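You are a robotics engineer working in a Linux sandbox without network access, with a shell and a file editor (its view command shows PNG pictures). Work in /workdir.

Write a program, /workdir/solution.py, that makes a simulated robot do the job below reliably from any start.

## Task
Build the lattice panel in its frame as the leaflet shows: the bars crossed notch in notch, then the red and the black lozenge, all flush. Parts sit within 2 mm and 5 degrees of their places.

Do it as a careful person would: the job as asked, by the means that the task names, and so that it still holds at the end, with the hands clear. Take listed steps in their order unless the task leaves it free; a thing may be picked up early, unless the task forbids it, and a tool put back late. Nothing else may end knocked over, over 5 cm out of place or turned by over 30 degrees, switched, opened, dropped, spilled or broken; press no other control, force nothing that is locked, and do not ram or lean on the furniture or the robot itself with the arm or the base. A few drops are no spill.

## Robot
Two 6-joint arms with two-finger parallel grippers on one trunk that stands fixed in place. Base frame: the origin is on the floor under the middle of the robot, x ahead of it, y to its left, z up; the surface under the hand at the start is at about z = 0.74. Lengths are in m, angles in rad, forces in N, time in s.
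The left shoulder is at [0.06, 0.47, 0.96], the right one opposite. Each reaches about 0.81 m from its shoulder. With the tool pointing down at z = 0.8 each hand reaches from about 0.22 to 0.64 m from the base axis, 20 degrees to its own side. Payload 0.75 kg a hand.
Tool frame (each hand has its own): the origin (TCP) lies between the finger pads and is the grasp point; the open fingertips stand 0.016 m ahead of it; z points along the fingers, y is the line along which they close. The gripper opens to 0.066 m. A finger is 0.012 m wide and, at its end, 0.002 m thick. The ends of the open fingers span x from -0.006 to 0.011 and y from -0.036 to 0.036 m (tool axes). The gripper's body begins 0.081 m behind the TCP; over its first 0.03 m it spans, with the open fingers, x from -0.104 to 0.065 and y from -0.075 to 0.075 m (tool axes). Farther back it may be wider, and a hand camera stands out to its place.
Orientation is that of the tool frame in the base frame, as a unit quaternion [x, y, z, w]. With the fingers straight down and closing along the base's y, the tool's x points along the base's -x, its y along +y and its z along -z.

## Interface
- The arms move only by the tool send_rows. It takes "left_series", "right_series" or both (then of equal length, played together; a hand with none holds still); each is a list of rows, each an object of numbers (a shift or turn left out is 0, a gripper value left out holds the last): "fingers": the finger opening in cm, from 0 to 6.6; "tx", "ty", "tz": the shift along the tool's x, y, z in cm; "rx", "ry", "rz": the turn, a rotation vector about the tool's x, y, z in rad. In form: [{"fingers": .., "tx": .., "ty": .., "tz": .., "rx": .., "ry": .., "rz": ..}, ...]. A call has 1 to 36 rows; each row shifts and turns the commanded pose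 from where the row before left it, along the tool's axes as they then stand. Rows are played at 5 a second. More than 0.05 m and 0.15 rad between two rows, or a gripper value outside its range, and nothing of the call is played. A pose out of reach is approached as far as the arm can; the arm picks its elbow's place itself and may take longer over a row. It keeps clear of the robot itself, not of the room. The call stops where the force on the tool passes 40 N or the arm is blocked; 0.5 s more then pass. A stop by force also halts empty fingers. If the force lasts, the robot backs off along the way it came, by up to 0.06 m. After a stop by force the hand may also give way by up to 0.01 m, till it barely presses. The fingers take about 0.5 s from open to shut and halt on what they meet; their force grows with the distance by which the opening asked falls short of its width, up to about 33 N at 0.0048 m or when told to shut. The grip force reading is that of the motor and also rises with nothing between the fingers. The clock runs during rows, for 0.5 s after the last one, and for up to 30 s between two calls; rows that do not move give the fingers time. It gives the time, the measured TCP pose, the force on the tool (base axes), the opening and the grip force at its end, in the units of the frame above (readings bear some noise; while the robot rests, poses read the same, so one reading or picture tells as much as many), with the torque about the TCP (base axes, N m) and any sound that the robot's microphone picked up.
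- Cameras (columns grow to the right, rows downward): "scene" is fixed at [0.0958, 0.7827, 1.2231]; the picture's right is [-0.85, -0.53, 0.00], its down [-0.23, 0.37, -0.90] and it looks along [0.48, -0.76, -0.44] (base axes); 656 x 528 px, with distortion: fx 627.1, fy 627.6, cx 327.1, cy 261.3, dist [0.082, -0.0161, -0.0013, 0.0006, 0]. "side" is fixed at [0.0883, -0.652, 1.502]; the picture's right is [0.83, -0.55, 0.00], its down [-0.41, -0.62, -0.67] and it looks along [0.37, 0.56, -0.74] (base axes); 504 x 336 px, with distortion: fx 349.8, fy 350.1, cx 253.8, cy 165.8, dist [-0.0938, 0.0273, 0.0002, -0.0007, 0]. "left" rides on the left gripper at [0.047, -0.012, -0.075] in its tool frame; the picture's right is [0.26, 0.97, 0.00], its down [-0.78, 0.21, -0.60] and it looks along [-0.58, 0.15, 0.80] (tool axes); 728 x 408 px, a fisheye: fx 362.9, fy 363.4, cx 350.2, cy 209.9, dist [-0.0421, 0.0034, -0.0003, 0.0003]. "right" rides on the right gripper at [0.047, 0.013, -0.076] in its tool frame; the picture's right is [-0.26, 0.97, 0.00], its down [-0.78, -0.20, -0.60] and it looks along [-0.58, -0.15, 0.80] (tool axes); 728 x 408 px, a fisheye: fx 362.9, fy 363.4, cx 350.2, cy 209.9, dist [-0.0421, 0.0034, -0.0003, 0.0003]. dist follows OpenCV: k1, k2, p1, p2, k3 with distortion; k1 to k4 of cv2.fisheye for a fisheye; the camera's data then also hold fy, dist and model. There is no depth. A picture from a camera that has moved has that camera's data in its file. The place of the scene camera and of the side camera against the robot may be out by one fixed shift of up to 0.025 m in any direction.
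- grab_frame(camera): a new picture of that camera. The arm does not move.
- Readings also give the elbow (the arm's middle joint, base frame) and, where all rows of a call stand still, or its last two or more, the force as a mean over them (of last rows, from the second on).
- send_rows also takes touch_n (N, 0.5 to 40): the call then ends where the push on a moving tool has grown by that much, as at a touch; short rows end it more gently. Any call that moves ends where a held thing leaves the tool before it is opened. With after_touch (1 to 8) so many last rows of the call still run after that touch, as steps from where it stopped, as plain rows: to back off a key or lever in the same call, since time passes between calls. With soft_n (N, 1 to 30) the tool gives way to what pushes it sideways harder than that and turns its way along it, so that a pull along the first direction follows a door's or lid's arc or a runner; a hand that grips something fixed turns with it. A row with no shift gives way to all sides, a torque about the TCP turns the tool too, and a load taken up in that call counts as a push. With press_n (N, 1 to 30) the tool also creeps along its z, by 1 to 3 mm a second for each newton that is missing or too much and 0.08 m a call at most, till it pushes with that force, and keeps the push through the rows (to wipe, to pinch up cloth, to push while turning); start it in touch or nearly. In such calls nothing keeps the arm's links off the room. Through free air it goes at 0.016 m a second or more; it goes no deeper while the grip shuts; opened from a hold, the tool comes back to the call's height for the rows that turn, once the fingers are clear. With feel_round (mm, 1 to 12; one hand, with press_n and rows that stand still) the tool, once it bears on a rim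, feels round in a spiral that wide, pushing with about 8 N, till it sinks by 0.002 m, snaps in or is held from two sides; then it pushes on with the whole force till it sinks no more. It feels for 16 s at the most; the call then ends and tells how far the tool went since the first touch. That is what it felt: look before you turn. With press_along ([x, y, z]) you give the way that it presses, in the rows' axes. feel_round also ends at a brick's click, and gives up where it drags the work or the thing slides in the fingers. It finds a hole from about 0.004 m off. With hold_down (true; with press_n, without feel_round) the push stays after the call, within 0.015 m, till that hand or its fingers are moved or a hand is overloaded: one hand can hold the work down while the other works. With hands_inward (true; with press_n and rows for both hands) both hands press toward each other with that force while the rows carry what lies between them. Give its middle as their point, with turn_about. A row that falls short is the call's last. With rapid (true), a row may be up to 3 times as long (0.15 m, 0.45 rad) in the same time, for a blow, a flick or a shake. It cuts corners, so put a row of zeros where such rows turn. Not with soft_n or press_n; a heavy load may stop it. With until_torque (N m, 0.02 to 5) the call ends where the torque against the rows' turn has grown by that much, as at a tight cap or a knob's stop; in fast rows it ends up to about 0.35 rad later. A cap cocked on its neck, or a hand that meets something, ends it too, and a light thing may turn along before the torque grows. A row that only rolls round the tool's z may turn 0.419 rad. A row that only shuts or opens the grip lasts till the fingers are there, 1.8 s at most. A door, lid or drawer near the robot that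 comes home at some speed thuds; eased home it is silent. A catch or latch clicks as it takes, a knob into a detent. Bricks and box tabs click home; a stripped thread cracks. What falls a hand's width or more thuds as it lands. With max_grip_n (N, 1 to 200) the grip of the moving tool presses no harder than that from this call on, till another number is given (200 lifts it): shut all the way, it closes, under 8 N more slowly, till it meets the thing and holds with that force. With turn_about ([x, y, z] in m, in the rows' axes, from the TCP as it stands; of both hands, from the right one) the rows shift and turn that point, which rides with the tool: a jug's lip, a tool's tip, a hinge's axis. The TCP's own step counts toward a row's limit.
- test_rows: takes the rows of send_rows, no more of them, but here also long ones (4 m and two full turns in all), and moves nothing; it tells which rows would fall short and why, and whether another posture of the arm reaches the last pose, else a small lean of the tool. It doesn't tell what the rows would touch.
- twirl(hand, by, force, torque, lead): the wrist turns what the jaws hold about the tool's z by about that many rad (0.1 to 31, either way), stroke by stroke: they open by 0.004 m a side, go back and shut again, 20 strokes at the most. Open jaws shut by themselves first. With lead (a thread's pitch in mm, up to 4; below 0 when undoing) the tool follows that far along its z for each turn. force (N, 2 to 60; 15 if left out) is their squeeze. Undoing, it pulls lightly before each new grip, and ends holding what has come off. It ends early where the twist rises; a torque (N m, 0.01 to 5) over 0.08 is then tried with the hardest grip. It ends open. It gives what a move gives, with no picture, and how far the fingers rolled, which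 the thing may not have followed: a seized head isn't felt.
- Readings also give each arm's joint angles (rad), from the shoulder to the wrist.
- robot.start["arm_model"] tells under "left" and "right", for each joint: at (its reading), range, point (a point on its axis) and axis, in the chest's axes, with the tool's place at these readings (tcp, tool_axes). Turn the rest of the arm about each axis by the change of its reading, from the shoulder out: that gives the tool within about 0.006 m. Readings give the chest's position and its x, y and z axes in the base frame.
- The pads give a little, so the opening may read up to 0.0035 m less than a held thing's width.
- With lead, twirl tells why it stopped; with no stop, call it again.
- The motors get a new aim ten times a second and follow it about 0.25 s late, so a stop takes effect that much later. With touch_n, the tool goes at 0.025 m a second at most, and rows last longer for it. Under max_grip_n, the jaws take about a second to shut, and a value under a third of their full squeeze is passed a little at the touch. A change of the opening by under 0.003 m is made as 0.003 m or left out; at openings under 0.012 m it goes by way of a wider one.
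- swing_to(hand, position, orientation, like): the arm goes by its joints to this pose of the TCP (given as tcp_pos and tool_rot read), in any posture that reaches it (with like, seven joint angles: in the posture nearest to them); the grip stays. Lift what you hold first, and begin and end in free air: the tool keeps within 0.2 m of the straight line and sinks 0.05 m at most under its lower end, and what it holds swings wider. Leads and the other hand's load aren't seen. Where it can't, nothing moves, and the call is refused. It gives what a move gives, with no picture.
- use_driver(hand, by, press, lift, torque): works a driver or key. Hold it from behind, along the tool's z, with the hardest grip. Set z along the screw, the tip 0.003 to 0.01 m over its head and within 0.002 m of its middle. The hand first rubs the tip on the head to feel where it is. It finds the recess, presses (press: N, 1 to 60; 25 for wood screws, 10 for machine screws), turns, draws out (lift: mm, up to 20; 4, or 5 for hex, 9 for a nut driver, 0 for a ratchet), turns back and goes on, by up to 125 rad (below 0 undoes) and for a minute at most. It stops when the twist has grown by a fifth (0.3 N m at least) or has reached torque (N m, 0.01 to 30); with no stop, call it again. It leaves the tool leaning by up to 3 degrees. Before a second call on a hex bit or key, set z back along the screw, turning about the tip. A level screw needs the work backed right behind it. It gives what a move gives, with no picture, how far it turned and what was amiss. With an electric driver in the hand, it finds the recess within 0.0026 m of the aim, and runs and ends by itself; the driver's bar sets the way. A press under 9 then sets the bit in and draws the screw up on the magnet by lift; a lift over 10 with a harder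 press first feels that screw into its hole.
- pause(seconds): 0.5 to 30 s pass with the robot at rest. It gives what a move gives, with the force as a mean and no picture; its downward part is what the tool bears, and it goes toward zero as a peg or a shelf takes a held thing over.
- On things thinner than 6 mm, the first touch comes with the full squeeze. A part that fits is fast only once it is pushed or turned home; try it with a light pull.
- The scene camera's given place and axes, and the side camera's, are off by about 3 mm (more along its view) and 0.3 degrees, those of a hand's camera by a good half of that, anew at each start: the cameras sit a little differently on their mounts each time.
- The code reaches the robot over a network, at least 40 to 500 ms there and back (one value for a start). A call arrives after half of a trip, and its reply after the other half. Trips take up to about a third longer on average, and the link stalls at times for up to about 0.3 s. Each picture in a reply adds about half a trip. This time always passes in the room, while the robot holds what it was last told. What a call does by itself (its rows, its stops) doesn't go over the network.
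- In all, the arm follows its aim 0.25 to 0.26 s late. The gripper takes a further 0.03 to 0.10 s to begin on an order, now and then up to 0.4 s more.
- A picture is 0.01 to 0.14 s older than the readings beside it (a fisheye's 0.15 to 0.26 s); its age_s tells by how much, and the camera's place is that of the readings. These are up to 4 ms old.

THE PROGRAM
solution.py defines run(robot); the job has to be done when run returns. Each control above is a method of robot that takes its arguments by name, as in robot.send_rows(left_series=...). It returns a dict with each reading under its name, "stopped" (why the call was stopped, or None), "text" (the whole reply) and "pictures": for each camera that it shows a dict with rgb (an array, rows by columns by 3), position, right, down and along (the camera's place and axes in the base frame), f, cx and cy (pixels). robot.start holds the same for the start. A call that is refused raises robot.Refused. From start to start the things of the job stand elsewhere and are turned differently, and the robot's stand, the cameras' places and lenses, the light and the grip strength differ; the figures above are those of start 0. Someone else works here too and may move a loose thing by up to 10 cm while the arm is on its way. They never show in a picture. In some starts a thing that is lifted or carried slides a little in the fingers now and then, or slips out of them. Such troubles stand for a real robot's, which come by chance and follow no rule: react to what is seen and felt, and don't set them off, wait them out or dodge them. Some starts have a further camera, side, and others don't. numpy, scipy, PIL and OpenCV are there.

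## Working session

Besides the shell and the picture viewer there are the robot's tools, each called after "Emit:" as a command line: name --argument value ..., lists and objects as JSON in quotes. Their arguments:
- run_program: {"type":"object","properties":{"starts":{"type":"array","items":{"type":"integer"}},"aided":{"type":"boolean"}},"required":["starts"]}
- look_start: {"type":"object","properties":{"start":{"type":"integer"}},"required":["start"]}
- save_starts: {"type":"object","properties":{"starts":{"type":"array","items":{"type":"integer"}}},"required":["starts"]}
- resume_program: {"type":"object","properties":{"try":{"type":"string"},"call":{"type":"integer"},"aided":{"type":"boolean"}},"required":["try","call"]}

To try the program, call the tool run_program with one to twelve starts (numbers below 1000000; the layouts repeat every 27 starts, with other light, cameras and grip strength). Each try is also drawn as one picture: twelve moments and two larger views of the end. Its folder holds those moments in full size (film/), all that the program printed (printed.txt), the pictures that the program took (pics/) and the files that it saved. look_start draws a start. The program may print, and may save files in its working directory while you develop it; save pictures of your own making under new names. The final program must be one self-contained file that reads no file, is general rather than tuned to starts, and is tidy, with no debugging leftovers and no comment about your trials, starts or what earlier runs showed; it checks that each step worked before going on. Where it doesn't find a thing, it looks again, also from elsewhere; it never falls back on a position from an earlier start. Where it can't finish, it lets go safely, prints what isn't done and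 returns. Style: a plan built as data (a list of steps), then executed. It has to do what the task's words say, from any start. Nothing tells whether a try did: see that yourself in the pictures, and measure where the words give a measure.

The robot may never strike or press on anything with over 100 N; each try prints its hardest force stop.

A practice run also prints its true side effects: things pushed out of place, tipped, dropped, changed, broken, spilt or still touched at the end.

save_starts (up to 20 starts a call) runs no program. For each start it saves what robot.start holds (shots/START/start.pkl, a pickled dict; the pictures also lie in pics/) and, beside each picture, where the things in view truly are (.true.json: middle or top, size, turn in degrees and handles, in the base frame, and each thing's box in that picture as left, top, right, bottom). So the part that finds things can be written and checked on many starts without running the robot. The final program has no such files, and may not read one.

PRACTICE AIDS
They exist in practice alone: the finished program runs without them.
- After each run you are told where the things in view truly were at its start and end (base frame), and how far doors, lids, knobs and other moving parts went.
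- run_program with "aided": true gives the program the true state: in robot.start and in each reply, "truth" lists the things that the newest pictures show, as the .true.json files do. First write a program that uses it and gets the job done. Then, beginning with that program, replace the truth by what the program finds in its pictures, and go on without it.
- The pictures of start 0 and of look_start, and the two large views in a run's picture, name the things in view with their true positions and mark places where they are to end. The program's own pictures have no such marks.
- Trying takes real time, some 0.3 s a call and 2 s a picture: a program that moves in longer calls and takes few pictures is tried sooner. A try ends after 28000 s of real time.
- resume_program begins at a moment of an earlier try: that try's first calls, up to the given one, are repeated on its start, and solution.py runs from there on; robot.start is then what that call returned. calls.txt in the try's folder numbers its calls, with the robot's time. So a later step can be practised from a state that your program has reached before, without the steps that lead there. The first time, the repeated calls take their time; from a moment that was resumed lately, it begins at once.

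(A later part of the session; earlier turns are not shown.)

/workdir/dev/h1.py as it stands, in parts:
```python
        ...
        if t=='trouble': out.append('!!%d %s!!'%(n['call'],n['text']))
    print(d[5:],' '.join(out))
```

Emit:
run_program --starts '[6,15,19,22,1,8,13,20,3]' --aided true

```text
start 6: the program ran to its end; ended at 1258 s after 656 calls; force stops 0; side effects: none; picture: runs/020_start6/film.png
truly, at the start (base frame, m): 
truly, at the end (base frame, m): lattice frame middle [0.441, 0.018, 0.752], turned 179.0 degrees; notched lattice bar middle [0.442, 0.077, 0.754], turned -1.0 degrees; notched lattice bar middle [0.441, 0.018, 0.754], turned -1.0 degrees; notched lattice bar middle [0.44, -0.039, 0.754], turned 179.0 degrees; notched lattice bar middle [0.441, 0.018, 0.754], turned -91.0 degrees; notched lattice bar middle [0.383, 0.019, 0.754], turned -91.0 degrees; notched lattice bar middle [0.499, 0.018, 0.754], turned -91.0 degrees; red lacquered slat middle [0.412, -0.01, 0.753], turned -46.0 degrees; red lacquered slat middle [0.413, 0.048, 0.753], turned -136.0 degrees; red lacquered slat middle [0.47, -0.011, 0.753], turned 44.0 degrees; red lacquered slat middle [0.471, 0.047, 0.753], turned -46.0 degrees; black lacquered slat middle [0.413, 0.106, 0.753], turned 44.0 degrees; black lacquered slat middle [0.354, -0.01, 0.753], turned -45.0 degrees; black lacquered slat middle [0.529, 0.046, 0.753], turned 134.0 degrees; black lacquered slat middle [0.411, -0.069, 0.753], turned 135.0 degrees; black lacquered slat middle [0.527, -0.012, 0.753], turned -136.0 degrees
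fit black slat 8: the right hand has no proper hold of the black slat
fit black slat 8: no such part is in sight and within reach
fit black slat 8: no such part is in sight and within reach
fit black slat 8: no such part is in sight and within reach
fit black slat 8: no such part is in sight and within reach
Not done: fit black slat 8, put the frame back
real 1945 cpu 83 calls 656

start 15: the program ran to its end; ended at 1155 s after 628 calls; force stops 0; side effects: none; picture: runs/020_start15/film.png
truly, at the start (base frame, m): 
truly, at the end (base frame, m): lattice frame middle [0.358, 0.048, 0.752], turned 178.0 degrees; notched lattice bar middle [0.361, 0.106, 0.754], turned -2.0 degrees; notched lattice bar middle [0.358, 0.048, 0.754], turned -2.0 degrees; notched lattice bar middle [0.356, -0.009, 0.754], turned -2.0 degrees; notched lattice bar middle [0.417, 0.046, 0.754], turned -92.0 degrees; notched lattice bar middle [0.358, 0.048, 0.754], turned -92.0 degrees; notched lattice bar middle [0.3, 0.051, 0.754], turned -92.0 degrees; red lacquered slat middle [0.331, 0.079, 0.753], turned 42.0 degrees; red lacquered slat middle [0.389, 0.076, 0.753], turned 133.0 degrees; red lacquered slat middle [0.328, 0.021, 0.753], turned -47.0 degrees; red lacquered slat middle [0.386, 0.018, 0.753], turned 43.0 degrees; black lacquered slat middle [0.39, 0.134, 0.753], turned -47.0 degrees; black lacquered slat middle [0.27, 0.023, 0.753], turned -47.0 degrees; black lacquered slat middle [0.333, 0.136, 0.753], turned 42.0 degrees; black lacquered slat middle [0.447, 0.074, 0.753], turned 133.0 degrees; black lacquered slat middle [0.326, -0.037, 0.753], turned 133.0 degrees
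put the frame back: the hand missed the frame's rail
put the frame back: the hand missed the frame's rail
put the frame back: the hand missed the frame's rail
put the frame back: the hand missed the frame's rail
put the frame back: the hand missed the frame's rail
Not done: put the frame back
put the frame back: the hand missed the frame's rail
take the hands away: the right arm did not get through: None
real 1750 cpu 78 calls 628

start 19: the program ran to its end; ended at 1204 s after 641 calls; force stops 0; side effects: none; picture: runs/020_start19/film.png
truly, at the start (base frame, m): lattice frame middle [0.497, 0.047, 0.752], turned 5.0 degrees; notched lattice bar middle [0.495, 0.421, 0.756], turned 1.0 degrees; notched lattice bar middle [0.495, 0.387, 0.756], turned 1.0 degrees; notched lattice bar middle [0.496, 0.353, 0.756], turned 1.0 degrees; notched lattice bar middle [0.532, 0.522, 0.75], turned -154.0 degrees; notched lattice bar middle [0.497, 0.285, 0.756], turned 1.0 degrees; notched lattice bar middle [0.498, 0.251, 0.756], turned 1.0 degrees; red lacquered slat middle [0.341, -0.218, 0.749], turned 58.0 degrees; red lacquered slat middle [0.697, -0.189, 0.749], turned 13.0 degrees; red lacquered slat middle [0.562, -0.233, 0.755], turned 0.0 degrees; red lacquered slat middle [0.472, -0.441, 0.749], turned 122.0 degrees; black lacquered slat middle [0.486, -0.12, 0.743], turned 179.0 degrees; black lacquered slat middle [0.355, -0.288, 0.749], turned -151.0 degrees; black lacquered slat middle [0.741, -0.348, 0.749], turned 146.0 degrees; black lacquered slat middle [0.36, -0.376, 0.749], turned -111.0 degrees; black lacquered slat middle [0.562, -0.165, 0.755], turned 0.0 degrees
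truly, at the end (base frame, m): lattice frame middle [0.475, 0.053, 0.752], turned 6.0 degrees; notched lattice bar middle [0.474, 0.053, 0.754], turned 6.0 degrees; notched lattice bar middle [0.468, 0.11, 0.754], turned 6.0 degrees; notched lattice bar middle [0.48, -0.005, 0.754], turned 6.0 degrees; notched lattice bar middle [0.532, 0.059, 0.754], turned 96.0 degrees; notched lattice bar middle [0.474, 0.053, 0.754], turned -84.0 degrees; notched lattice bar middle [0.417, 0.047, 0.754], turned -84.0 degrees; red lacquered slat middle [0.5, 0.085, 0.753], turned 141.0 degrees; red lacquered slat middle [0.443, 0.079, 0.753], turned 50.0 degrees; red lacquered slat middle [0.506, 0.027, 0.753], turned 51.0 degrees; red lacquered slat middle [0.448, 0.021, 0.753], turned 141.0 degrees; black lacquered slat middle [0.385, 0.072, 0.753], turned -129.0 degrees; black lacquered slat middle [0.495, 0.143, 0.753], turned -39.0 degrees; black lacquered slat middle [0.511, -0.031, 0.753], turned -129.0 degrees; black lacquered slat middle [0.455, -0.037, 0.753], turned 141.0 degrees; black lacquered slat middle [0.564, 0.033, 0.753], turned 51.0 degrees
fit black slat 7: the fingers came down on something by the black slat
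fit black slat 8: a black slat is not where it was
The panel is built.
real 1846 cpu 89 calls 641

start 22: the program ran to its end; ended at 1061 s after 561 calls; force stops 0; side effects: none; picture: runs/020_start22/film.png
truly, at the start (base frame, m): lattice frame middle [0.468, 0.164, 0.752], turned -90.0 degrees; notched lattice bar middle [0.562, 0.527, 0.756], turned -3.0 degrees; notched lattice bar middle [0.56, 0.493, 0.756], turned -3.0 degrees; notched lattice bar middle [0.558, 0.459, 0.756], turned -3.0 degrees; notched lattice bar middle [0.556, 0.425, 0.756], turned -3.0 degrees; notched lattice bar middle [0.554, 0.391, 0.756], turned -3.0 degrees; notched lattice bar middle [0.552, 0.357, 0.756], turned -3.0 degrees; red lacquered slat middle [0.62, -0.069, 0.749], turned -115.0 degrees; red lacquered slat middle [0.37, -0.329, 0.749], turned 20.0 degrees; red lacquered slat middle [0.294, 0.043, 0.749], turned 65.0 degrees; red lacquered slat middle [0.316, -0.14, 0.749], turned -16.0 degrees; black lacquered slat middle [0.421, 0.0, 0.749], turned 169.0 degrees; black lacquered slat middle [0.318, -0.287, 0.749], turned 2.0 degrees; black lacquered slat middle [0.629, -0.322, 0.749], turned 56.0 degrees; black lacquered slat middle [0.443, -0.274, 0.743], turned 179.0 degrees; black lacquered slat middle [0.639, -0.183, 0.749], turned 111.0 degrees
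truly, at the end (base frame, m): 
The panel is built.
real 1568 cpu 78 calls 561

start 1: the program ran to its end; ended at 1283 s after 734 calls; force stops 0; side effects: none; picture: runs/020_start1/film.png
truly, at the start (base frame, m): lattice frame middle [0.601, 0.1, 0.752], turned -82.0 degrees; notched lattice bar middle [0.547, 0.488, 0.756], turned -3.0 degrees; notched lattice bar middle [0.546, 0.454, 0.756], turned -3.0 degrees; notched lattice bar middle [0.544, 0.42, 0.756], turned -3.0 degrees; notched lattice bar middle [0.542, 0.386, 0.756], turned -3.0 degrees; notched lattice bar middle [0.541, 0.352, 0.756], turned -3.0 degrees; notched lattice bar middle [0.539, 0.318, 0.756], turned -3.0 degrees; red lacquered slat middle [0.396, 0.161, 0.749], turned -109.0 degrees; red lacquered slat middle [0.508, -0.251, 0.755], turned 0.0 degrees; red lacquered slat middle [0.644, -0.403, 0.749], turned -46.0 degrees; red lacquered slat middle [0.612, -0.285, 0.755], turned 0.0 degrees; black lacquered slat middle [0.697, -0.146, 0.749], turned 63.0 degrees; black lacquered slat middle [0.493, -0.362, 0.749], turned 124.0 degrees; black lacquered slat middle [0.418, -0.185, 0.749], turned 7.0 degrees; black lacquered slat middle [0.418, -0.276, 0.749], turned -103.0 degrees; black lacquered slat middle [0.401, -0.067, 0.749], turned 85.0 degrees
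truly, at the end (base frame, m): 
STOPPED stopped in row 7 (left hand): the held thing left the tool; the commanded pose is now the measured one
fit upper bar 1: the left arm did not get through: stopped in row 7 (left hand): the held thing left the tool; the commanded pose is now the measured one
fit upper bar 3: the part cannot be taken
fit upper bar 3: no such part is in sight and within reach
fit upper bar 3: the left hand has no proper hold of the bar
The panel is built.
real 1954 cpu 103 calls 734

start 8: the program ran to its end; ended at 1042 s after 514 calls; force stops 0; side effects: none; picture: runs/020_start8/film.png
truly, at the start (base frame, m): lattice frame middle [0.534, 0.041, 0.752], turned -92.0 degrees; notched lattice bar middle [0.434, 0.41, 0.756], turned 4.0 degrees; notched lattice bar middle [0.437, 0.376, 0.756], turned 4.0 degrees; notched lattice bar middle [0.439, 0.342, 0.756], turned 4.0 degrees; notched lattice bar middle [0.411, 0.525, 0.75], turned 172.0 degrees; notched lattice bar middle [0.336, 0.067, 0.75], turned 74.0 degrees; notched lattice bar middle [0.445, 0.24, 0.756], turned 4.0 degrees; red lacquered slat middle [0.655, -0.272, 0.749], turned -106.0 degrees; red lacquered slat middle [0.408, -0.301, 0.755], turned 0.0 degrees; red lacquered slat middle [0.592, -0.386, 0.749], turned -173.0 degrees; red lacquered slat middle [0.512, -0.335, 0.755], turned 0.0 degrees; black lacquered slat middle [0.316, -0.291, 0.749], turned -51.0 degrees; black lacquered slat middle [0.408, -0.233, 0.755], turned 0.0 degrees; black lacquered slat middle [0.457, -0.474, 0.749], turned -151.0 degrees; black lacquered slat middle [0.311, -0.43, 0.749], turned 128.0 degrees; black lacquered slat middle [0.614, -0.202, 0.749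], turned -153.0 degrees
truly, at the end (base frame, m): 
fit red slat 1: the left hand has no proper hold of the red slat
The panel is built.
real 1493 cpu 75 calls 514

start 13: the program ran to its end; ended at 1784 s after 967 calls; force stops 0; side effects: none; picture: runs/020_start13/film.png
truly, at the start (base frame, m): 
truly, at the end (base frame, m): lattice frame middle [0.365, 0.005, 0.752], turned 101.0 degrees; notched lattice bar middle [0.354, 0.063, 0.754], turned 11.0 degrees; notched lattice bar middle [0.365, 0.006, 0.754], turned 11.0 degrees; notched lattice bar middle [0.376, -0.051, 0.754], turned 11.0 degrees; notched lattice bar middle [0.365, 0.005, 0.754], turned -79.0 degrees; notched lattice bar middle [0.308, -0.005, 0.754], turned -79.0 degrees; notched lattice bar middle [0.422, 0.016, 0.754], turned -79.0 degrees; red lacquered slat middle [0.342, -0.028, 0.753], turned -35.0 degrees; red lacquered slat middle [0.331, 0.029, 0.753], turned 56.0 degrees; red lacquered slat middle [0.388, 0.039, 0.753], turned -34.0 degrees; red lacquered slat middle [0.399, -0.018, 0.753], turned 55.0 degrees; black lacquered slat middle [0.41, -0.075, 0.753], turned -124.0 degrees; black lacquered slat middle [0.285, -0.039, 0.753], turned -34.0 degrees; black lacquered slat middle [0.378, 0.097, 0.753], turned -34.0 degrees; black lacquered slat middle [0.275, 0.019, 0.753], turned 55.0 degrees; black lacquered slat middle [0.353, -0.085, 0.753], turned 145.0 degrees
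fit upper bar 1: the part does not go in
fit upper bar 2: the part does not go in
The panel is built.
real 2785 cpu 105 calls 967

start 20: the program ran to its end; ended at 1108 s after 531 calls; force stops 0; side effects: none; picture: runs/020_start20/film.png
truly, at the start (base frame, m): lattice frame middle [0.472, 0.095, 0.752], turned -91.0 degrees; notched lattice bar middle [0.509, 0.489, 0.756], turned -20.0 degrees; notched lattice bar middle [0.498, 0.457, 0.756], turned -20.0 degrees; notched lattice bar middle [0.486, 0.425, 0.756], turned -20.0 degrees; notched lattice bar middle [0.475, 0.393, 0.756], turned -20.0 degrees; notched lattice bar middle [0.463, 0.361, 0.756], turned -20.0 degrees; notched lattice bar middle [0.451, 0.329, 0.756], turned -20.0 degrees; red lacquered slat middle [0.408, -0.149, 0.755], turned 0.0 degrees; red lacquered slat middle [0.491, -0.07, 0.743], turned 170.0 degrees; red lacquered slat middle [0.667, -0.199, 0.749], turned -104.0 degrees; red lacquered slat middle [0.286, -0.297, 0.749], turned -67.0 degrees; black lacquered slat middle [0.307, -0.177, 0.749], turned -109.0 degrees; black lacquered slat middle [0.528, -0.352, 0.749], turned -27.0 degrees; black lacquered slat middle [0.308, -0.017, 0.749], turned -76.0 degrees; black lacquered slat middle [0.625, -0.09, 0.749], turned 66.0 degrees; black lacquered slat middle [0.512, -0.115, 0.755], turned 0.0 degrees
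truly, at the end (base frame, m): lattice frame middle [0.455, 0.092, 0.752], turned -94.0 degrees; notched lattice bar middle [0.459, 0.15, 0.754], turned -4.0 degrees; notched lattice bar middle [0.455, 0.092, 0.754], turned -4.0 degrees; notched lattice bar middle [0.451, 0.034, 0.754], turned -4.0 degrees; notched lattice bar middle [0.397, 0.096, 0.754], turned -94.0 degrees; notched lattice bar middle [0.455, 0.092, 0.754], turned -94.0 degrees; notched lattice bar middle [0.513, 0.089, 0.754], turned -94.0 degrees; red lacquered slat middle [0.424, 0.065, 0.753], turned 132.0 degrees; red lacquered slat middle [0.428, 0.123, 0.753], turned -138.0 degrees; red lacquered slat middle [0.482, 0.062, 0.753], turned -138.0 degrees; red lacquered slat middle [0.485, 0.12, 0.753], turned -49.0 degrees; black lacquered slat middle [0.489, 0.178, 0.753], turned 131.0 degrees; black lacquered slat middle [0.42, 0.008, 0.753], turned -49.0 degrees; black lacquered slat middle [0.544, 0.116, 0.753], turned -48.0 degrees; black lacquered slat middle [0.37, 0.126, 0.753], turned 41.0 degrees; black lacquered slat middle [0.432, 0.181, 0.753], turned -137.0 degrees
The panel is built.
real 1639 cpu 70 calls 531

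start 3: the program ran to its end; ended at 1467 s after 680 calls; force stops 0; side effects: none; picture: runs/020_start3/film.png
truly, at the start (base frame, m): lattice frame middle [0.491, 0.094, 0.752], turned -89.0 degrees; notched lattice bar middle [0.434, 0.455, 0.756], turned 2.0 degrees; notched lattice bar middle [0.435, 0.421, 0.756], turned 2.0 degrees; notched lattice bar middle [0.436, 0.387, 0.756], turned 2.0 degrees; notched lattice bar middle [0.437, 0.353, 0.756], turned 2.0 degrees; notched lattice bar middle [0.438, 0.319, 0.756], turned 2.0 degrees; notched lattice bar middle [0.439, 0.285, 0.756], turned 2.0 degrees; red lacquered slat middle [0.3, -0.276, 0.749], turned 84.0 degrees; red lacquered slat middle [0.637, -0.317, 0.749], turned 178.0 degrees; red lacquered slat middle [0.512, -0.183, 0.755], turned 0.0 degrees; red lacquered slat middle [0.707, -0.211, 0.749], turned -48.0 degrees; black lacquered slat middle [0.523, -0.384, 0.749], turned -45.0 degrees; black lacquered slat middle [0.308, -0.157, 0.749], turned -71.0 degrees; black lacquered slat middle [0.573, -0.064, 0.749], turned 172.0 degrees; black lacquered slat middle [0.408, -0.285, 0.755], turned 0.0 degrees; black lacquered slat middle [0.512, -0.115, 0.755], turned 0.0 degrees
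truly, at the end (base frame, m): lattice frame middle [0.483, 0.088, 0.752], turned -90.0 degrees; notched lattice bar middle [0.482, 0.03, 0.754], turned 0.0 degrees; notched lattice bar middle [0.595, 0.484, 0.75], turned -30.0 degrees; notched lattice bar middle [0.603, 0.48, 0.77], turned -30.0 degrees; notched lattice bar middle [0.541, 0.087, 0.754], turned -90.0 degrees; notched lattice bar middle [0.483, 0.087, 0.754], turned -90.0 degrees; notched lattice bar middle [0.425, 0.088, 0.754], turned -90.0 degrees; red lacquered slat middle [0.3, -0.276, 0.749], turned 84.0 degrees; red lacquered slat middle [0.637, -0.317, 0.749], turned 178.0 degrees; red lacquered slat middle [0.512, -0.183, 0.755], turned 0.0 degrees; red lacquered slat middle [0.707, -0.211, 0.749], turned -48.0 degrees; black lacquered slat middle [0.523, -0.384, 0.749], turned -45.0 degrees; black lacquered slat middle [0.308, -0.157, 0.749], turned -71.0 degrees; black lacquered slat middle [0.644, -0.119, 0.749], turned -134.0 degrees; black lacquered slat middle [0.408, -0.285, 0.755], turned 0.0 degrees; black lacquered slat middle [0.512, -0.115, 0.755], turned 0.0 degrees
fit upper bar 2: the bar does not sit flush
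fit upper bar 2: the part does not go in
fit upper bar 2: no such part is in sight and within reach
fit upper bar 2: the part does not go in
fit upper bar 2: no such part is in sight and within reach
Not done: fit upper bar 2, fit upper bar 3, fit red slat 1, fit red slat 2, fit red slat 3, fit red slat 4, fit black slat 1, fit black slat 2, fit black slat 3, fit black slat 4, fit black slat 5, fit black slat 6, fit black slat 7, fit black slat 8, put the frame back
real 2232 cpu 105 calls 680
```

```bash
cd /workdir && python3 - <<'EOF'
s=open('dev/h1.py').read()
s=s.replace("    print(d[5:],' '.join(out))","""    L=' '.join(out).split('\\n')
    import re
    if '-a' not in sys.argv: L=L[:1]+[l for l in L[1:] if '!' in l or 'PRESS' in l or l.count(' I')>1 or l.count(' P')>2 or 'SLIDE' in l or any(max(map(abs,map(int,m)))>4 for m in re.findall(r'\\((-?\\d+),(-?\\d+)\\|(-?\\d+)\\)',l))]
    print(d[5:],'\\n'.join(l[:int(os.environ.get('W',420))] for l in L))""")
open('dev/h1.py','w').write(s)
EOF
./r dev/h1.py '020*'
```

```text
020_start1 Pl-1/0 80 h100 D h100 Pr-1/0 61 h97 D h100 DRAG 
  137: Pl12/15 88 h98 I3 !!145 the left arm did not get through: stopped in row 7 (left hand): the held thing left the tool; the commanded pose is now the measured one!! 
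  223: Pl-17/0 90R! Pl-29/15 47R! Pl-20/0 91R! Pl-29/15 48R! Pl-20/0 91R! Pl-29/15 48R! !!235 the part cannot be taken!! 
  275: !!275 no such part is in sight and within reach!! 
  315: Pl-29/5 61 !!321 the left hand has no proper hold of the bar!! 
  361: Pl29/15 87 Pl29/15 88 h89 h94 OFFERED h86 Drail h93 Pl-12/15 85 h96 I5 h94 24 13 2 -2 [65 -0.2 -0.2] 
020_start13 
  98: Pl-12/25 93 h94 I3 h84 22 12 -1 -2 -3 I3 h95(1,2|10) 23 12 11 -3 -3 I3 h96(1,2|7) D h99 Pl-12/25 90 h86 I3 h93 20 18 18 17 17 I3 h91 22 18 19 18 17 I3 h88 20 16 15 -3 -4 D h97(-2,0|-9) Pl-12/25 92 h100 I3 h82 21 19 19 19 19 I3 h83 24 19 15 12 11 9 I3 h79(-2,3|-10) 22 19 19 15 11 10 8 D h92(-1,2|-8) Pl-12/20 89 h100 I3 h84 20 13 12 11 10 I3 h18 D h96(-1,2|-10) !!270 the part does not go in!! 
  310: Pl12/20 92 h100 I3 h86 21 13 12 10 8 I3 h81(-1,2|-4) 22 11 -1 [66 -0.1 -0.0] 
  341: Pl17/0 93 h97 I4 h89 22 10 7 6 6 I4 h83 22 12 7 6 6 I4 h94(-1,1|-6) D h100 Pl-12/15 90 h96 I4 h96 22 11 4 -1 -4 I4 h86(-1,1|-6) 25 16 15 3 -2 I4 h85(-1,1|-6) 25 18 18 18 18 D h90 Pl-12/15 90 h97 I4 h91 23 18 18 18 18 I4 h97 24 18 18 18 18 I4 h95 23 17 17 17 17 D h96 Pl-12/15 91 h97 I4 h95 24 17 17 17 17 I4 h87 24 18 18 18 18 I4 h91 21 19 19 19 19 D h100 !!522 the part does not go in!! 
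  562: Pl12/15 91 h94 I4 h90 25 15 14 13 12 I4 h91 23 13 12 12 11 I4 h89(-1,1|-7) 26 15 13 12 11 D h94 Pl-12/15 90 h96 I4 h88 23 13 0 [64 0.2 -0.1] 
  861: Pr-1/10 51 h100 I14 h97 26 20 20 20 20 I14 h100 26 20 20 20 20 I14 h100 25 20 20 19 14 5 1 -1 [75 -0.9 -2.4] 
020_start15 DRAG 
  126: Pl-12/10 91 h100(-1,-7|-15) I4 h84 26 12 2 1 -4 [64 -0.2 -0.3] 
  409: Pr-1/10 74 h89 I17 h97 23 16 6 3 -3 [71 0.3 0.2] DRAG !!436 the hand missed the frame's rail!! DRAG !!482 the hand missed the frame's rail!! DRAG !!527 the hand missed the frame's rail!! DRAG !!572 the hand missed the frame's rail!! DRAG !!617 the hand missed the frame's rail!! DRAG !!626 the hand missed the frame's rail!! !!628 the right arm did not get through: None!!
020_start19 DRAG 
  237: Pr4/35 78 h54 I9 h56 26 17 15 6 6 6 I9 h82(1,-2|15) Drail h71 Pr-1/15 78 h100 I9 h92 24 11 -0 [74 -0.3 0.4] 
  396: Pr1/33 70 h57 I15 h62 24 17 15 9 10 9 I15 h28 24 13 9 9 9 I15 h24 24 13 9 9 8 D h12 Pr-1/5 61 h81 I15 h8 25 14 0 [76 -0.7 -1.0] 
  469: Pr-14/40 68 h4 D h20 Pr-1/25 69 !!489 the fingers came down on something by the black slat!! 
  549: Pr18/5 41R! !!551 a black slat is not where it was!! 
  592: Pr-18/5 47R! Pr4/5 72R! Pr18/10 61 h100 h95 OFFERED h59 I17 h21 24 16 1 -1 [70 0.6 0.3] DRAG
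020_start20 Pl1/0 53 h100 D h86 DRAG 
  105: Pl12/0 89 h97(1,-11|15) I2 h94 22 12 7 6 6 I2 h0 D h81(-0,-1|6) Pl-12/0 90 h97 I2 h85 23 13 -1 [69 -0.4 -0.2] 
  244: Pr-1/25 68 h86 I7 h26 22 15 9 7 4 I7 h23 24 13 -5 [78 -0.5 0.3] 
  487: Pr-1/35 70 h16 I17 h22 20 13 -2 [0 -0.0 0.0] PRESS0.3 [79 0.3 0.1] DRAG
020_start22 
  237: Pr-6/35 79 h100 D h84(-1,-4|10) Pl1/0 80 h87 I9 h97 24 10 -0 [81 0.2 -0.2] 
  512: 83 SLIDE Pr-18/10 65 h94 h87 OFFERED h84(0,-3|-3) I17 h3 22 11 -5 [74 0.1 0.1] DRAG
020_start3 Pr1/35 58 h24 D h63 Pl1/0 65 h92 D h95 DRAG 
  146: Pl-17/0 91 h99 I3 h93 23 17 10 10 10 8 I3 h93(-0,1|-3) 22 15 8 8 7 I3 h88 22 11 -3 [67 -0.0 0.1] 
  191: Pl12/10 92 h93 I4 h95 26 13 12 11 10 I4 h83 24 17 17 17 17 I4 h95 25 17 17 12 7 4 3 D h92(1,2|6) Pl-12/15 89 h97 I4 h86 22 19 19 19 19 I4 h88 23 13 11 11 10 I4 h95 22 13 10 9 9 D h91 Pl-12/15 91 h100 I4 h87 23 17 16 9 8 7 I4 h81 23 14 -2 [32 11.5 -4.1] PRESS18.5 [30 11.0 -4.0] PRESS18.4 [33 11.7 -3.9] !!338 the bar does not sit flush!! 
  378: Pl12/10 89 h80 I4 h89 29 27 27 27 27 I4 h84(1,2|5) 27 27 27 27 27 I4 h66 27 27 27 27 27 D h69 Pl-12/15 78 h21 I4 h18 D h18 Pl-12/15 74 Pl-12/15 81 h16 I4 h14 D h16 Pl-12/15 77 h18 I4 h16 D h17 !!470 the part does not go in!! 
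  510: Pl12/15 65R! !!513 no such part is in sight and within reach!! 
  553: Pl12/15 67 h18 I4 h17 D h18 Pl-12/15 64 h19 I4 h19 D h21 Pl-12/15 65 h22 I4 h22 D h18 Pl-12/15 73 h21 I4 h22 D h19 !!618 the part does not go in!! 
  658: Pl12/15 60R! !!661 no such part is in sight and within reach!! DRAG
020_start6 
  96: Pl-12/30 83 h100 I3 h87 25 15 -1 -2 -3 I3 h85(-1,1|-7) 22 18 18 18 17 I3 h86 24 15 15 -2 -3 D h100(-1,1|-6) Pr12/15 86 h100 I3 h94 25 16 15 14 -2 [73 -0.2 -0.2] 
  453: Pr1/17 61 !!458 the right hand has no proper hold of the black slat!! 
  499: 76 SLIDE 75 SLIDE 79 SLIDE 76 SLIDE 78 SLIDE !!529 no such part is in sight and within reach!! 
  570: !!570 no such part is in sight and within reach!! 
  610: !!610 no such part is in sight and within reach!! 
  650: !!650 no such part is in sight and within reach!!
020_start8 Pr-12/10 93 h100 D h100 DRAG 
  183: Pr-1/0 83 h89 Drail h90 Pl1/0 75 !!205 the left hand has no proper hold of the red slat!! 
  445: Pr-4/35 57 h51 I16 h48 25 13 -0 [0 -0.0 0.0] PRESS-0.4 [29 2.0 -0.2] PRESS0.2 [73 0.2 -0.9] 
```

```bash
cd /workdir && ./r dev/l1.py 020_start13 98 152 -f | grep -v 'set_down\|loose\|reach' | cut -c1-130;  ./r dev/l1.py 020_start13 440 462 -f | cut -c1-130
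```

```text
98 0s frame sup 0.97 seen 0.58 [-0.5  0.6 -0.8  0.   0.   0.1]
98 0s slot sup [71. 67. 67.] seen 0.00 ends [-0.2 -0.4]
98 0s step == fit upper bar 1
98 0s pick left bar (454 341 756|167) tip [-12.  -0.  -6.] lean 24 cost 2.4 open 23
99 188s follow left n=11 miss [ 3.  -0.  -0.9  0.1 -0.2  0.3] w=66.0 F=[-3.1  0.8 -0.2](409 352 889|168)
101 191s follow left n=10 miss [-1.7  1.3  0.2 -0.1 -0.1 -0.1] w=23.2 F=[-4.7  1.8  1.4](474 338 779|167)
102 193s follow left n=5 miss [-1.   0.4  0.3 -0.1 -0.2 -0. ] w=23.2 F=[-3.8  1.8  1.5](475 337 763|167)
104 197s follow left n=11 miss [-0.9  0.3 -1.   0.  -0.2 -0.2] w=7.1 F=[-0.1  0.1 -2.2](473 338 831|167)
105 0s held sup 0.94 tries [94. 94.] [-0.   0.3  0.  -0.5 -0.6  0.3]
105 0s insert left slot 3 cost 0.9 lean -25
106 203s follow left n=26 miss [-0.8 -0.7 -0.8 -0.1  0.1 -0.1] w=7.1 F=[-1.7  4.8  1.1](397 -48 831|6)
107 0s held sup 0.84 tries [84. 84.] [-0.   0.3  0.1 -0.6 -0.8  0.3]
107 0s frame sup 0.94 seen 0.24 [ 0.2 -0.6 -0.8 -0.  -0.  -0.1]
108 206s follow left n=9 miss [-1.6  3.  -2.2  0.4  0.3  0.1] w=7.1 F=[-2.2  4.3  2.3](396 -45 781|5)
109 208s follow left n=2 miss [-0.3  1.5 -1.3  0.4 -0.1  0.3] w=7.1 F=[-3.1  8.8  0.8](398 -46 781|6)
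109 208s height [ 0.1 -1.7 21.8 -0.3  0.1  0.3]
110 209s follow left n=4 miss [-0.2  0.3  0.4  0.1  0.1  0.3] w=7.1 F=[-3.3  7.9  1.8](398 -48 771|6)
110 209s height [ 0.2 -0.4 12.3 -0.1 -0.1  0.3]
111 211s follow left n=4 miss [ 0.4  0.1  1.5  0.1 -0.3  0.3] w=7.1 F=[-3.5  4.6  3.2](399 -48 759|6)
112 212s height [-0.5 -1.2 -1.2  1.  -1.9  1.2]
114 215s height [ 0.2 -1.3 -2.2  2.1 -5.5  1.6]
116 219s height [ 4.4 -2.8 -3.2  3.3 -8.7  1.2]
118 222s follow left n=7 miss [-1.1  0.9 -1.4  0.3  0.1 -0.2] w=7.1 F=[ 0.7  0.7 -2.9](393 -45 782|7)
118 222s insert left slot 3 cost 0.8 lean -26
119 224s follow left n=6 miss [-1.9  1.4 -1.8  0.4  0.2  0.1] w=7.1 F=[-0.5  1.4  0.8](394 -46 829|5)
120 0s held sup 0.95 tries [31. 95.] [ 1.3  0.4  2.  -1.   9.8 -0.1]
120 0s frame sup 0.84 seen 0.22 [-0.2  2.7 -1.1  0.  -0.  -0.2]
121 228s follow left n=9 miss [-1.6  1.5 -0.4  0.2 -0.1  0.1] w=7.1 F=[-4.3  8.5  1.4](396 -43 784|6)
122 229s follow left n=2 miss [-1.7  1.8  0.   0.3 -0.1  0.2] w=7.1 F=[-3.9  6.9  1.1](396 -43 783|6)
122 229s height [ 1.5 -2.1 23.1 -0.2  0.1  0.2]
123 230s follow left n=4 miss [-0.8  0.8 -0.5  0.2 -0.  -0.1] w=7.1 F=[-3.3  5.3  6. ](397 -44 771|6)
123 230s height [ 0.7 -0.9 11.5 -0.2  0.1 -0.1]
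124 232s follow left n=4 miss [ 1.4 -2.9 13.  -0.7 -0.8 -0.1] w=7.1 F=[-9.2 14.9 16.8](399 -48 771|6)
125 233s height [-0.4  1.8 11.1  1.5 -1.   0.5]
127 237s height [12.  -2.3 -2.6  0.9 -4.7  0.8]
129 241s height [13.  -2.7 -3.1  1.3 -7.   0.7]
131 244s follow left n=7 miss [ 0.3 -0.9  2.5 -0.4 -0.1 -0.1] w=7.1 F=[ 4.4 -8.9 -2.6](386 -45 788|6)
131 244s insert left slot 3 cost 1.6 lean -16
132 246s follow left n=6 miss [ 0.1 -0.  -0.7 -0.3 -0.1 -0.1] w=7.1 F=[ 1.6 -1.5  0.2](402 -44 832|6)
133 0s held sup 0.96 tries [45. 96.] [ 0.9  0.5  1.6 -1.   6.9 -0.4]
133 0s frame sup 0.77 seen 0.22 [ 0.3  3.7 -0.9  0.  -0.1 -0. ]
134 253s follow left n=23 miss [-2.1  2.3 -2.3  0.1  0.4  0.2] w=7.1 F=[-8.1  1.8  0.8](595 450 831|135)
135 0s held sup 0.99 tries [99. 99.] [ 0.1  0.5  0.4 -0.8 -0.  -0.2]
136 255s follow left n=8 miss [-2.9  1.6 -1.9  0.   0.5 -0.1] w=7.1 F=[-6.8  0.7  1.3](594 449 760|135)
137 257s follow left n=3 miss [ 1.3  1.   2.8  0.1 -0.2 -0. ] w=7.1 F=[-4.5  0.4  7.1](598 448 759|135)
139 259s left [ 0.3  1.9  1.6  0.  -0.4  0.1]
140 261s follow left n=4 miss [ 0.6 -0.8 -0.2 -0.1  0.1 -0.2] w=22.1 F=[ 0.6  0.2 -1.3](600 449 775|135)
140 261s pick left bar (587 461 750|-44) tip [-12.  -0.  -6.] lean 25 cost 1.0 open 23
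141 264s follow left n=11 miss [ 0.2  1.1 -1.2  0.2 -0.1 -0.2] w=66.0 F=[ 3.6  1.2 -2. ](492 557 806|134)
143 267s follow left n=10 miss [-2.2  2.1 -2.4 -0.1  0.1 -0.4] w=23.2 F=[-3.4  0.5  1.4](575 474 773|134)
144 269s follow left n=4 miss [-0.8  2.9  1.9 -0.1  0.1 -0. ] w=22.2 F=[-13.4   1.   11.9](576 475 761|135)
145 270s follow left n=2 miss [-0.2  3.   1.9 -0.3 -0.1  0.1] w=22.2 F=[-11.    0.3  11. ](577 475 762|135)
147 275s follow left n=12 miss [ 0.6  0.5  1.6  0.3 -0.3 -0.4] w=7.1 F=[ 1.2  0.5 -2.7](578 477 837|134)
148 0s held sup 0.86 tries [86. 86.] [ 0.1  0.7  1.  -0.8  0.5 -0.1]
148 0s insert left slot 3 cost 0.4 lean 25
149 280s follow left n=23 miss [-1.6  1.2 -0.3  0.3  0.1  0.1] w=7.1 F=[-3.8  8.7  0.4](399 -42 836|-174)
150 0s held sup 0.93 tries [93. 93.] [ 0.1  0.5  1.4 -0.   0.5 -0. ]
150 0s frame sup 0.80 seen 0.25 [-1.3  1.5 -0.5  0.   0.  -0. ]
151 283s follow left n=10 miss [-1.9  2.8 -5.3  0.4  0.3  0.3] w=7.1 F=[ 1.7 -2.9  2. ](397 -38 780|-174)
152 285s follow left n=3 miss [-1.1  1.6 -2.7  0.4  0.2  0.1] w=7.1 F=[-1.6  3.9  1.2](398 -40 782|-174)
152 285s height [-0.9  1.8 20.2  0.4  0.1  0.1]
440 806s follow left n=12 miss [-0.5 -0.5 -0.  -0.2 -0.   0.1] w=7.1 F=[-0.7 -1.  -3.4](594 442 835|165)
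441 0s held sup 0.97 tries [97. 97.] [ 0.1  0.6  1.  -0.6  0.6 -0.2]
441 0s insert left slot 4 cost 0.3 lean 15
442 810s follow left n=15 miss [ 0.8 -2.3  0.1  0.2 -0.  -0.2] w=7.1 F=[-2.4  5.6  0. ](366 3 835|-170)
443 0s held sup 0.91 tries [91. 91.] [ 0.   0.6  0.6 -0.3  0.  -0.1]
443 0s frame sup 0.91 seen 0.22 [-0.5  0.3 -0.4 -0.   0.   0.2]
444 813s follow left n=10 miss [ 2.9 -1.6  1.   0.  -0.1  0.4] w=7.1 F=[ 1.3 -0.6  1.8](367 4 787|-169)
445 814s follow left n=2 miss [ 2.3 -2.3  0.3 -0.2  0.1  0.1] w=7.1 F=[ 2.2 -4.3 -2.3](367 3 785|-170)
445 814s height [ 1.8 -2.6 23.3 -0.2  0.1  0.1]
446 815s follow left n=4 miss [ 2.5 -4.1  5.7 -0.7 -0.5 -0.2] w=7.1 F=[-3.1  6.4  9.1](367 1 780|-170)
446 815s height [ 1.8 -4.6 17.8 -0.7 -0.4 -0.2]
447 819s follow left n=12 miss [ 2.6 -4.2  6.9 -0.8 -0.6  0.6] w=7.1 F=[ 0.9 -1.1  6.5](367 1 780|-169)
447 819s height [ 1.9 -4.6 17.8 -0.9 -0.5  0.6]
448 822s follow left n=12 miss [ 3.9 -5.4  6.8 -0.8 -0.5 -0. ] w=7.1 F=[ 3.  -6.1  1.8](368 0 780|-170)
448 822s height [ 3.  -6.1 17.7 -0.9 -0.4 -0. ]
449 825s follow left n=12 miss [ 4.2 -5.8  7.  -0.7 -0.5 -0. ] w=7.1 F=[-1.9  5.   6.1](369 0 780|-170)
449 825s height [ 3.3 -6.6 17.8 -0.8 -0.4 -0. ]
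451 828s follow left n=7 miss [ 1.3 -3.7  0.5 -0.   0.1  0.1] w=7.1 F=[ 0.6 -1.6 -3.2](372 -7 809|-170)
451 828s insert left slot 4 cost 0.5 lean 15
452 830s follow left n=4 miss [ 2.8 -2.   1.3 -0.5 -0.4  0. ] w=7.1 F=[ 3.2 -6.8 -1.5](369 3 835|-170)
453 0s held sup 0.97 tries [97. 97.] [-0.2  0.6  0.  -0.4 -0.2 -0.1]
453 0s frame sup 0.91 seen 0.22 [ 0.2  0.1 -0.4 -0.   0.  -0. ]
454 833s follow left n=10 miss [ 1.7 -1.4 -0.  -0.1 -0.3  0.1] w=7.1 F=[ 0.7 -1.1  1.2](369 4 786|-170)
455 834s follow left n=2 miss [ 0.5 -2.1  1.2 -0.2  0.   0.2] w=7.1 F=[ 4.1 -6.9 -1.8](367 4 786|-170)
455 834s height [ 0.1 -2.2 24.2 -0.2  0.1  0.2]
456 835s follow left n=4 miss [ 2.  -1.   5.9 -0.2 -0.4  0. ] w=7.0 F=[-4.3  6.3 11.2](369 5 780|-170)
456 835s height [ 1.9 -1.4 18.  -0.3 -0.4  0. ]
457 839s follow left n=12 miss [ 2.3 -2.6  6.7 -0.5 -0.3 -0.2] w=7.0 F=[-1.3  1.4  7.6](369 3 780|-170)
457 839s height [ 1.9 -3.  17.7 -0.5 -0.2 -0.2]
458 842s follow left n=12 miss [ 2.3 -2.8  7.  -0.4 -0.2 -0.2] w=7.0 F=[ 1.  -3.   4.2](369 3 780|-170)
458 842s height [ 1.8 -3.3 17.7 -0.4 -0.1 -0.2]
459 845s follow left n=12 miss [ 2.6 -4.2  7.  -0.4 -0.3 -0.3] w=7.0 F=[-5.3  9.6  9.3](370 1 780|-170)
459 845s height [ 1.9 -4.7 17.8 -0.4 -0.2 -0.3]
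461 848s follow left n=7 miss [ 2.4 -2.3  2.3 -0.3 -0.3  0.1] w=7.1 F=[ 1.3 -1.9 -2.3](372 -2 808|-170)
461 848s insert left slot 4 cost 0.5 lean 15
462 850s follow left n=4 miss [-1.1 -1.9  1.  -0.3 -0.2  0. ] w=7.1 F=[ 3.4 -7.1 -1.5](362 3 835|-170)
```

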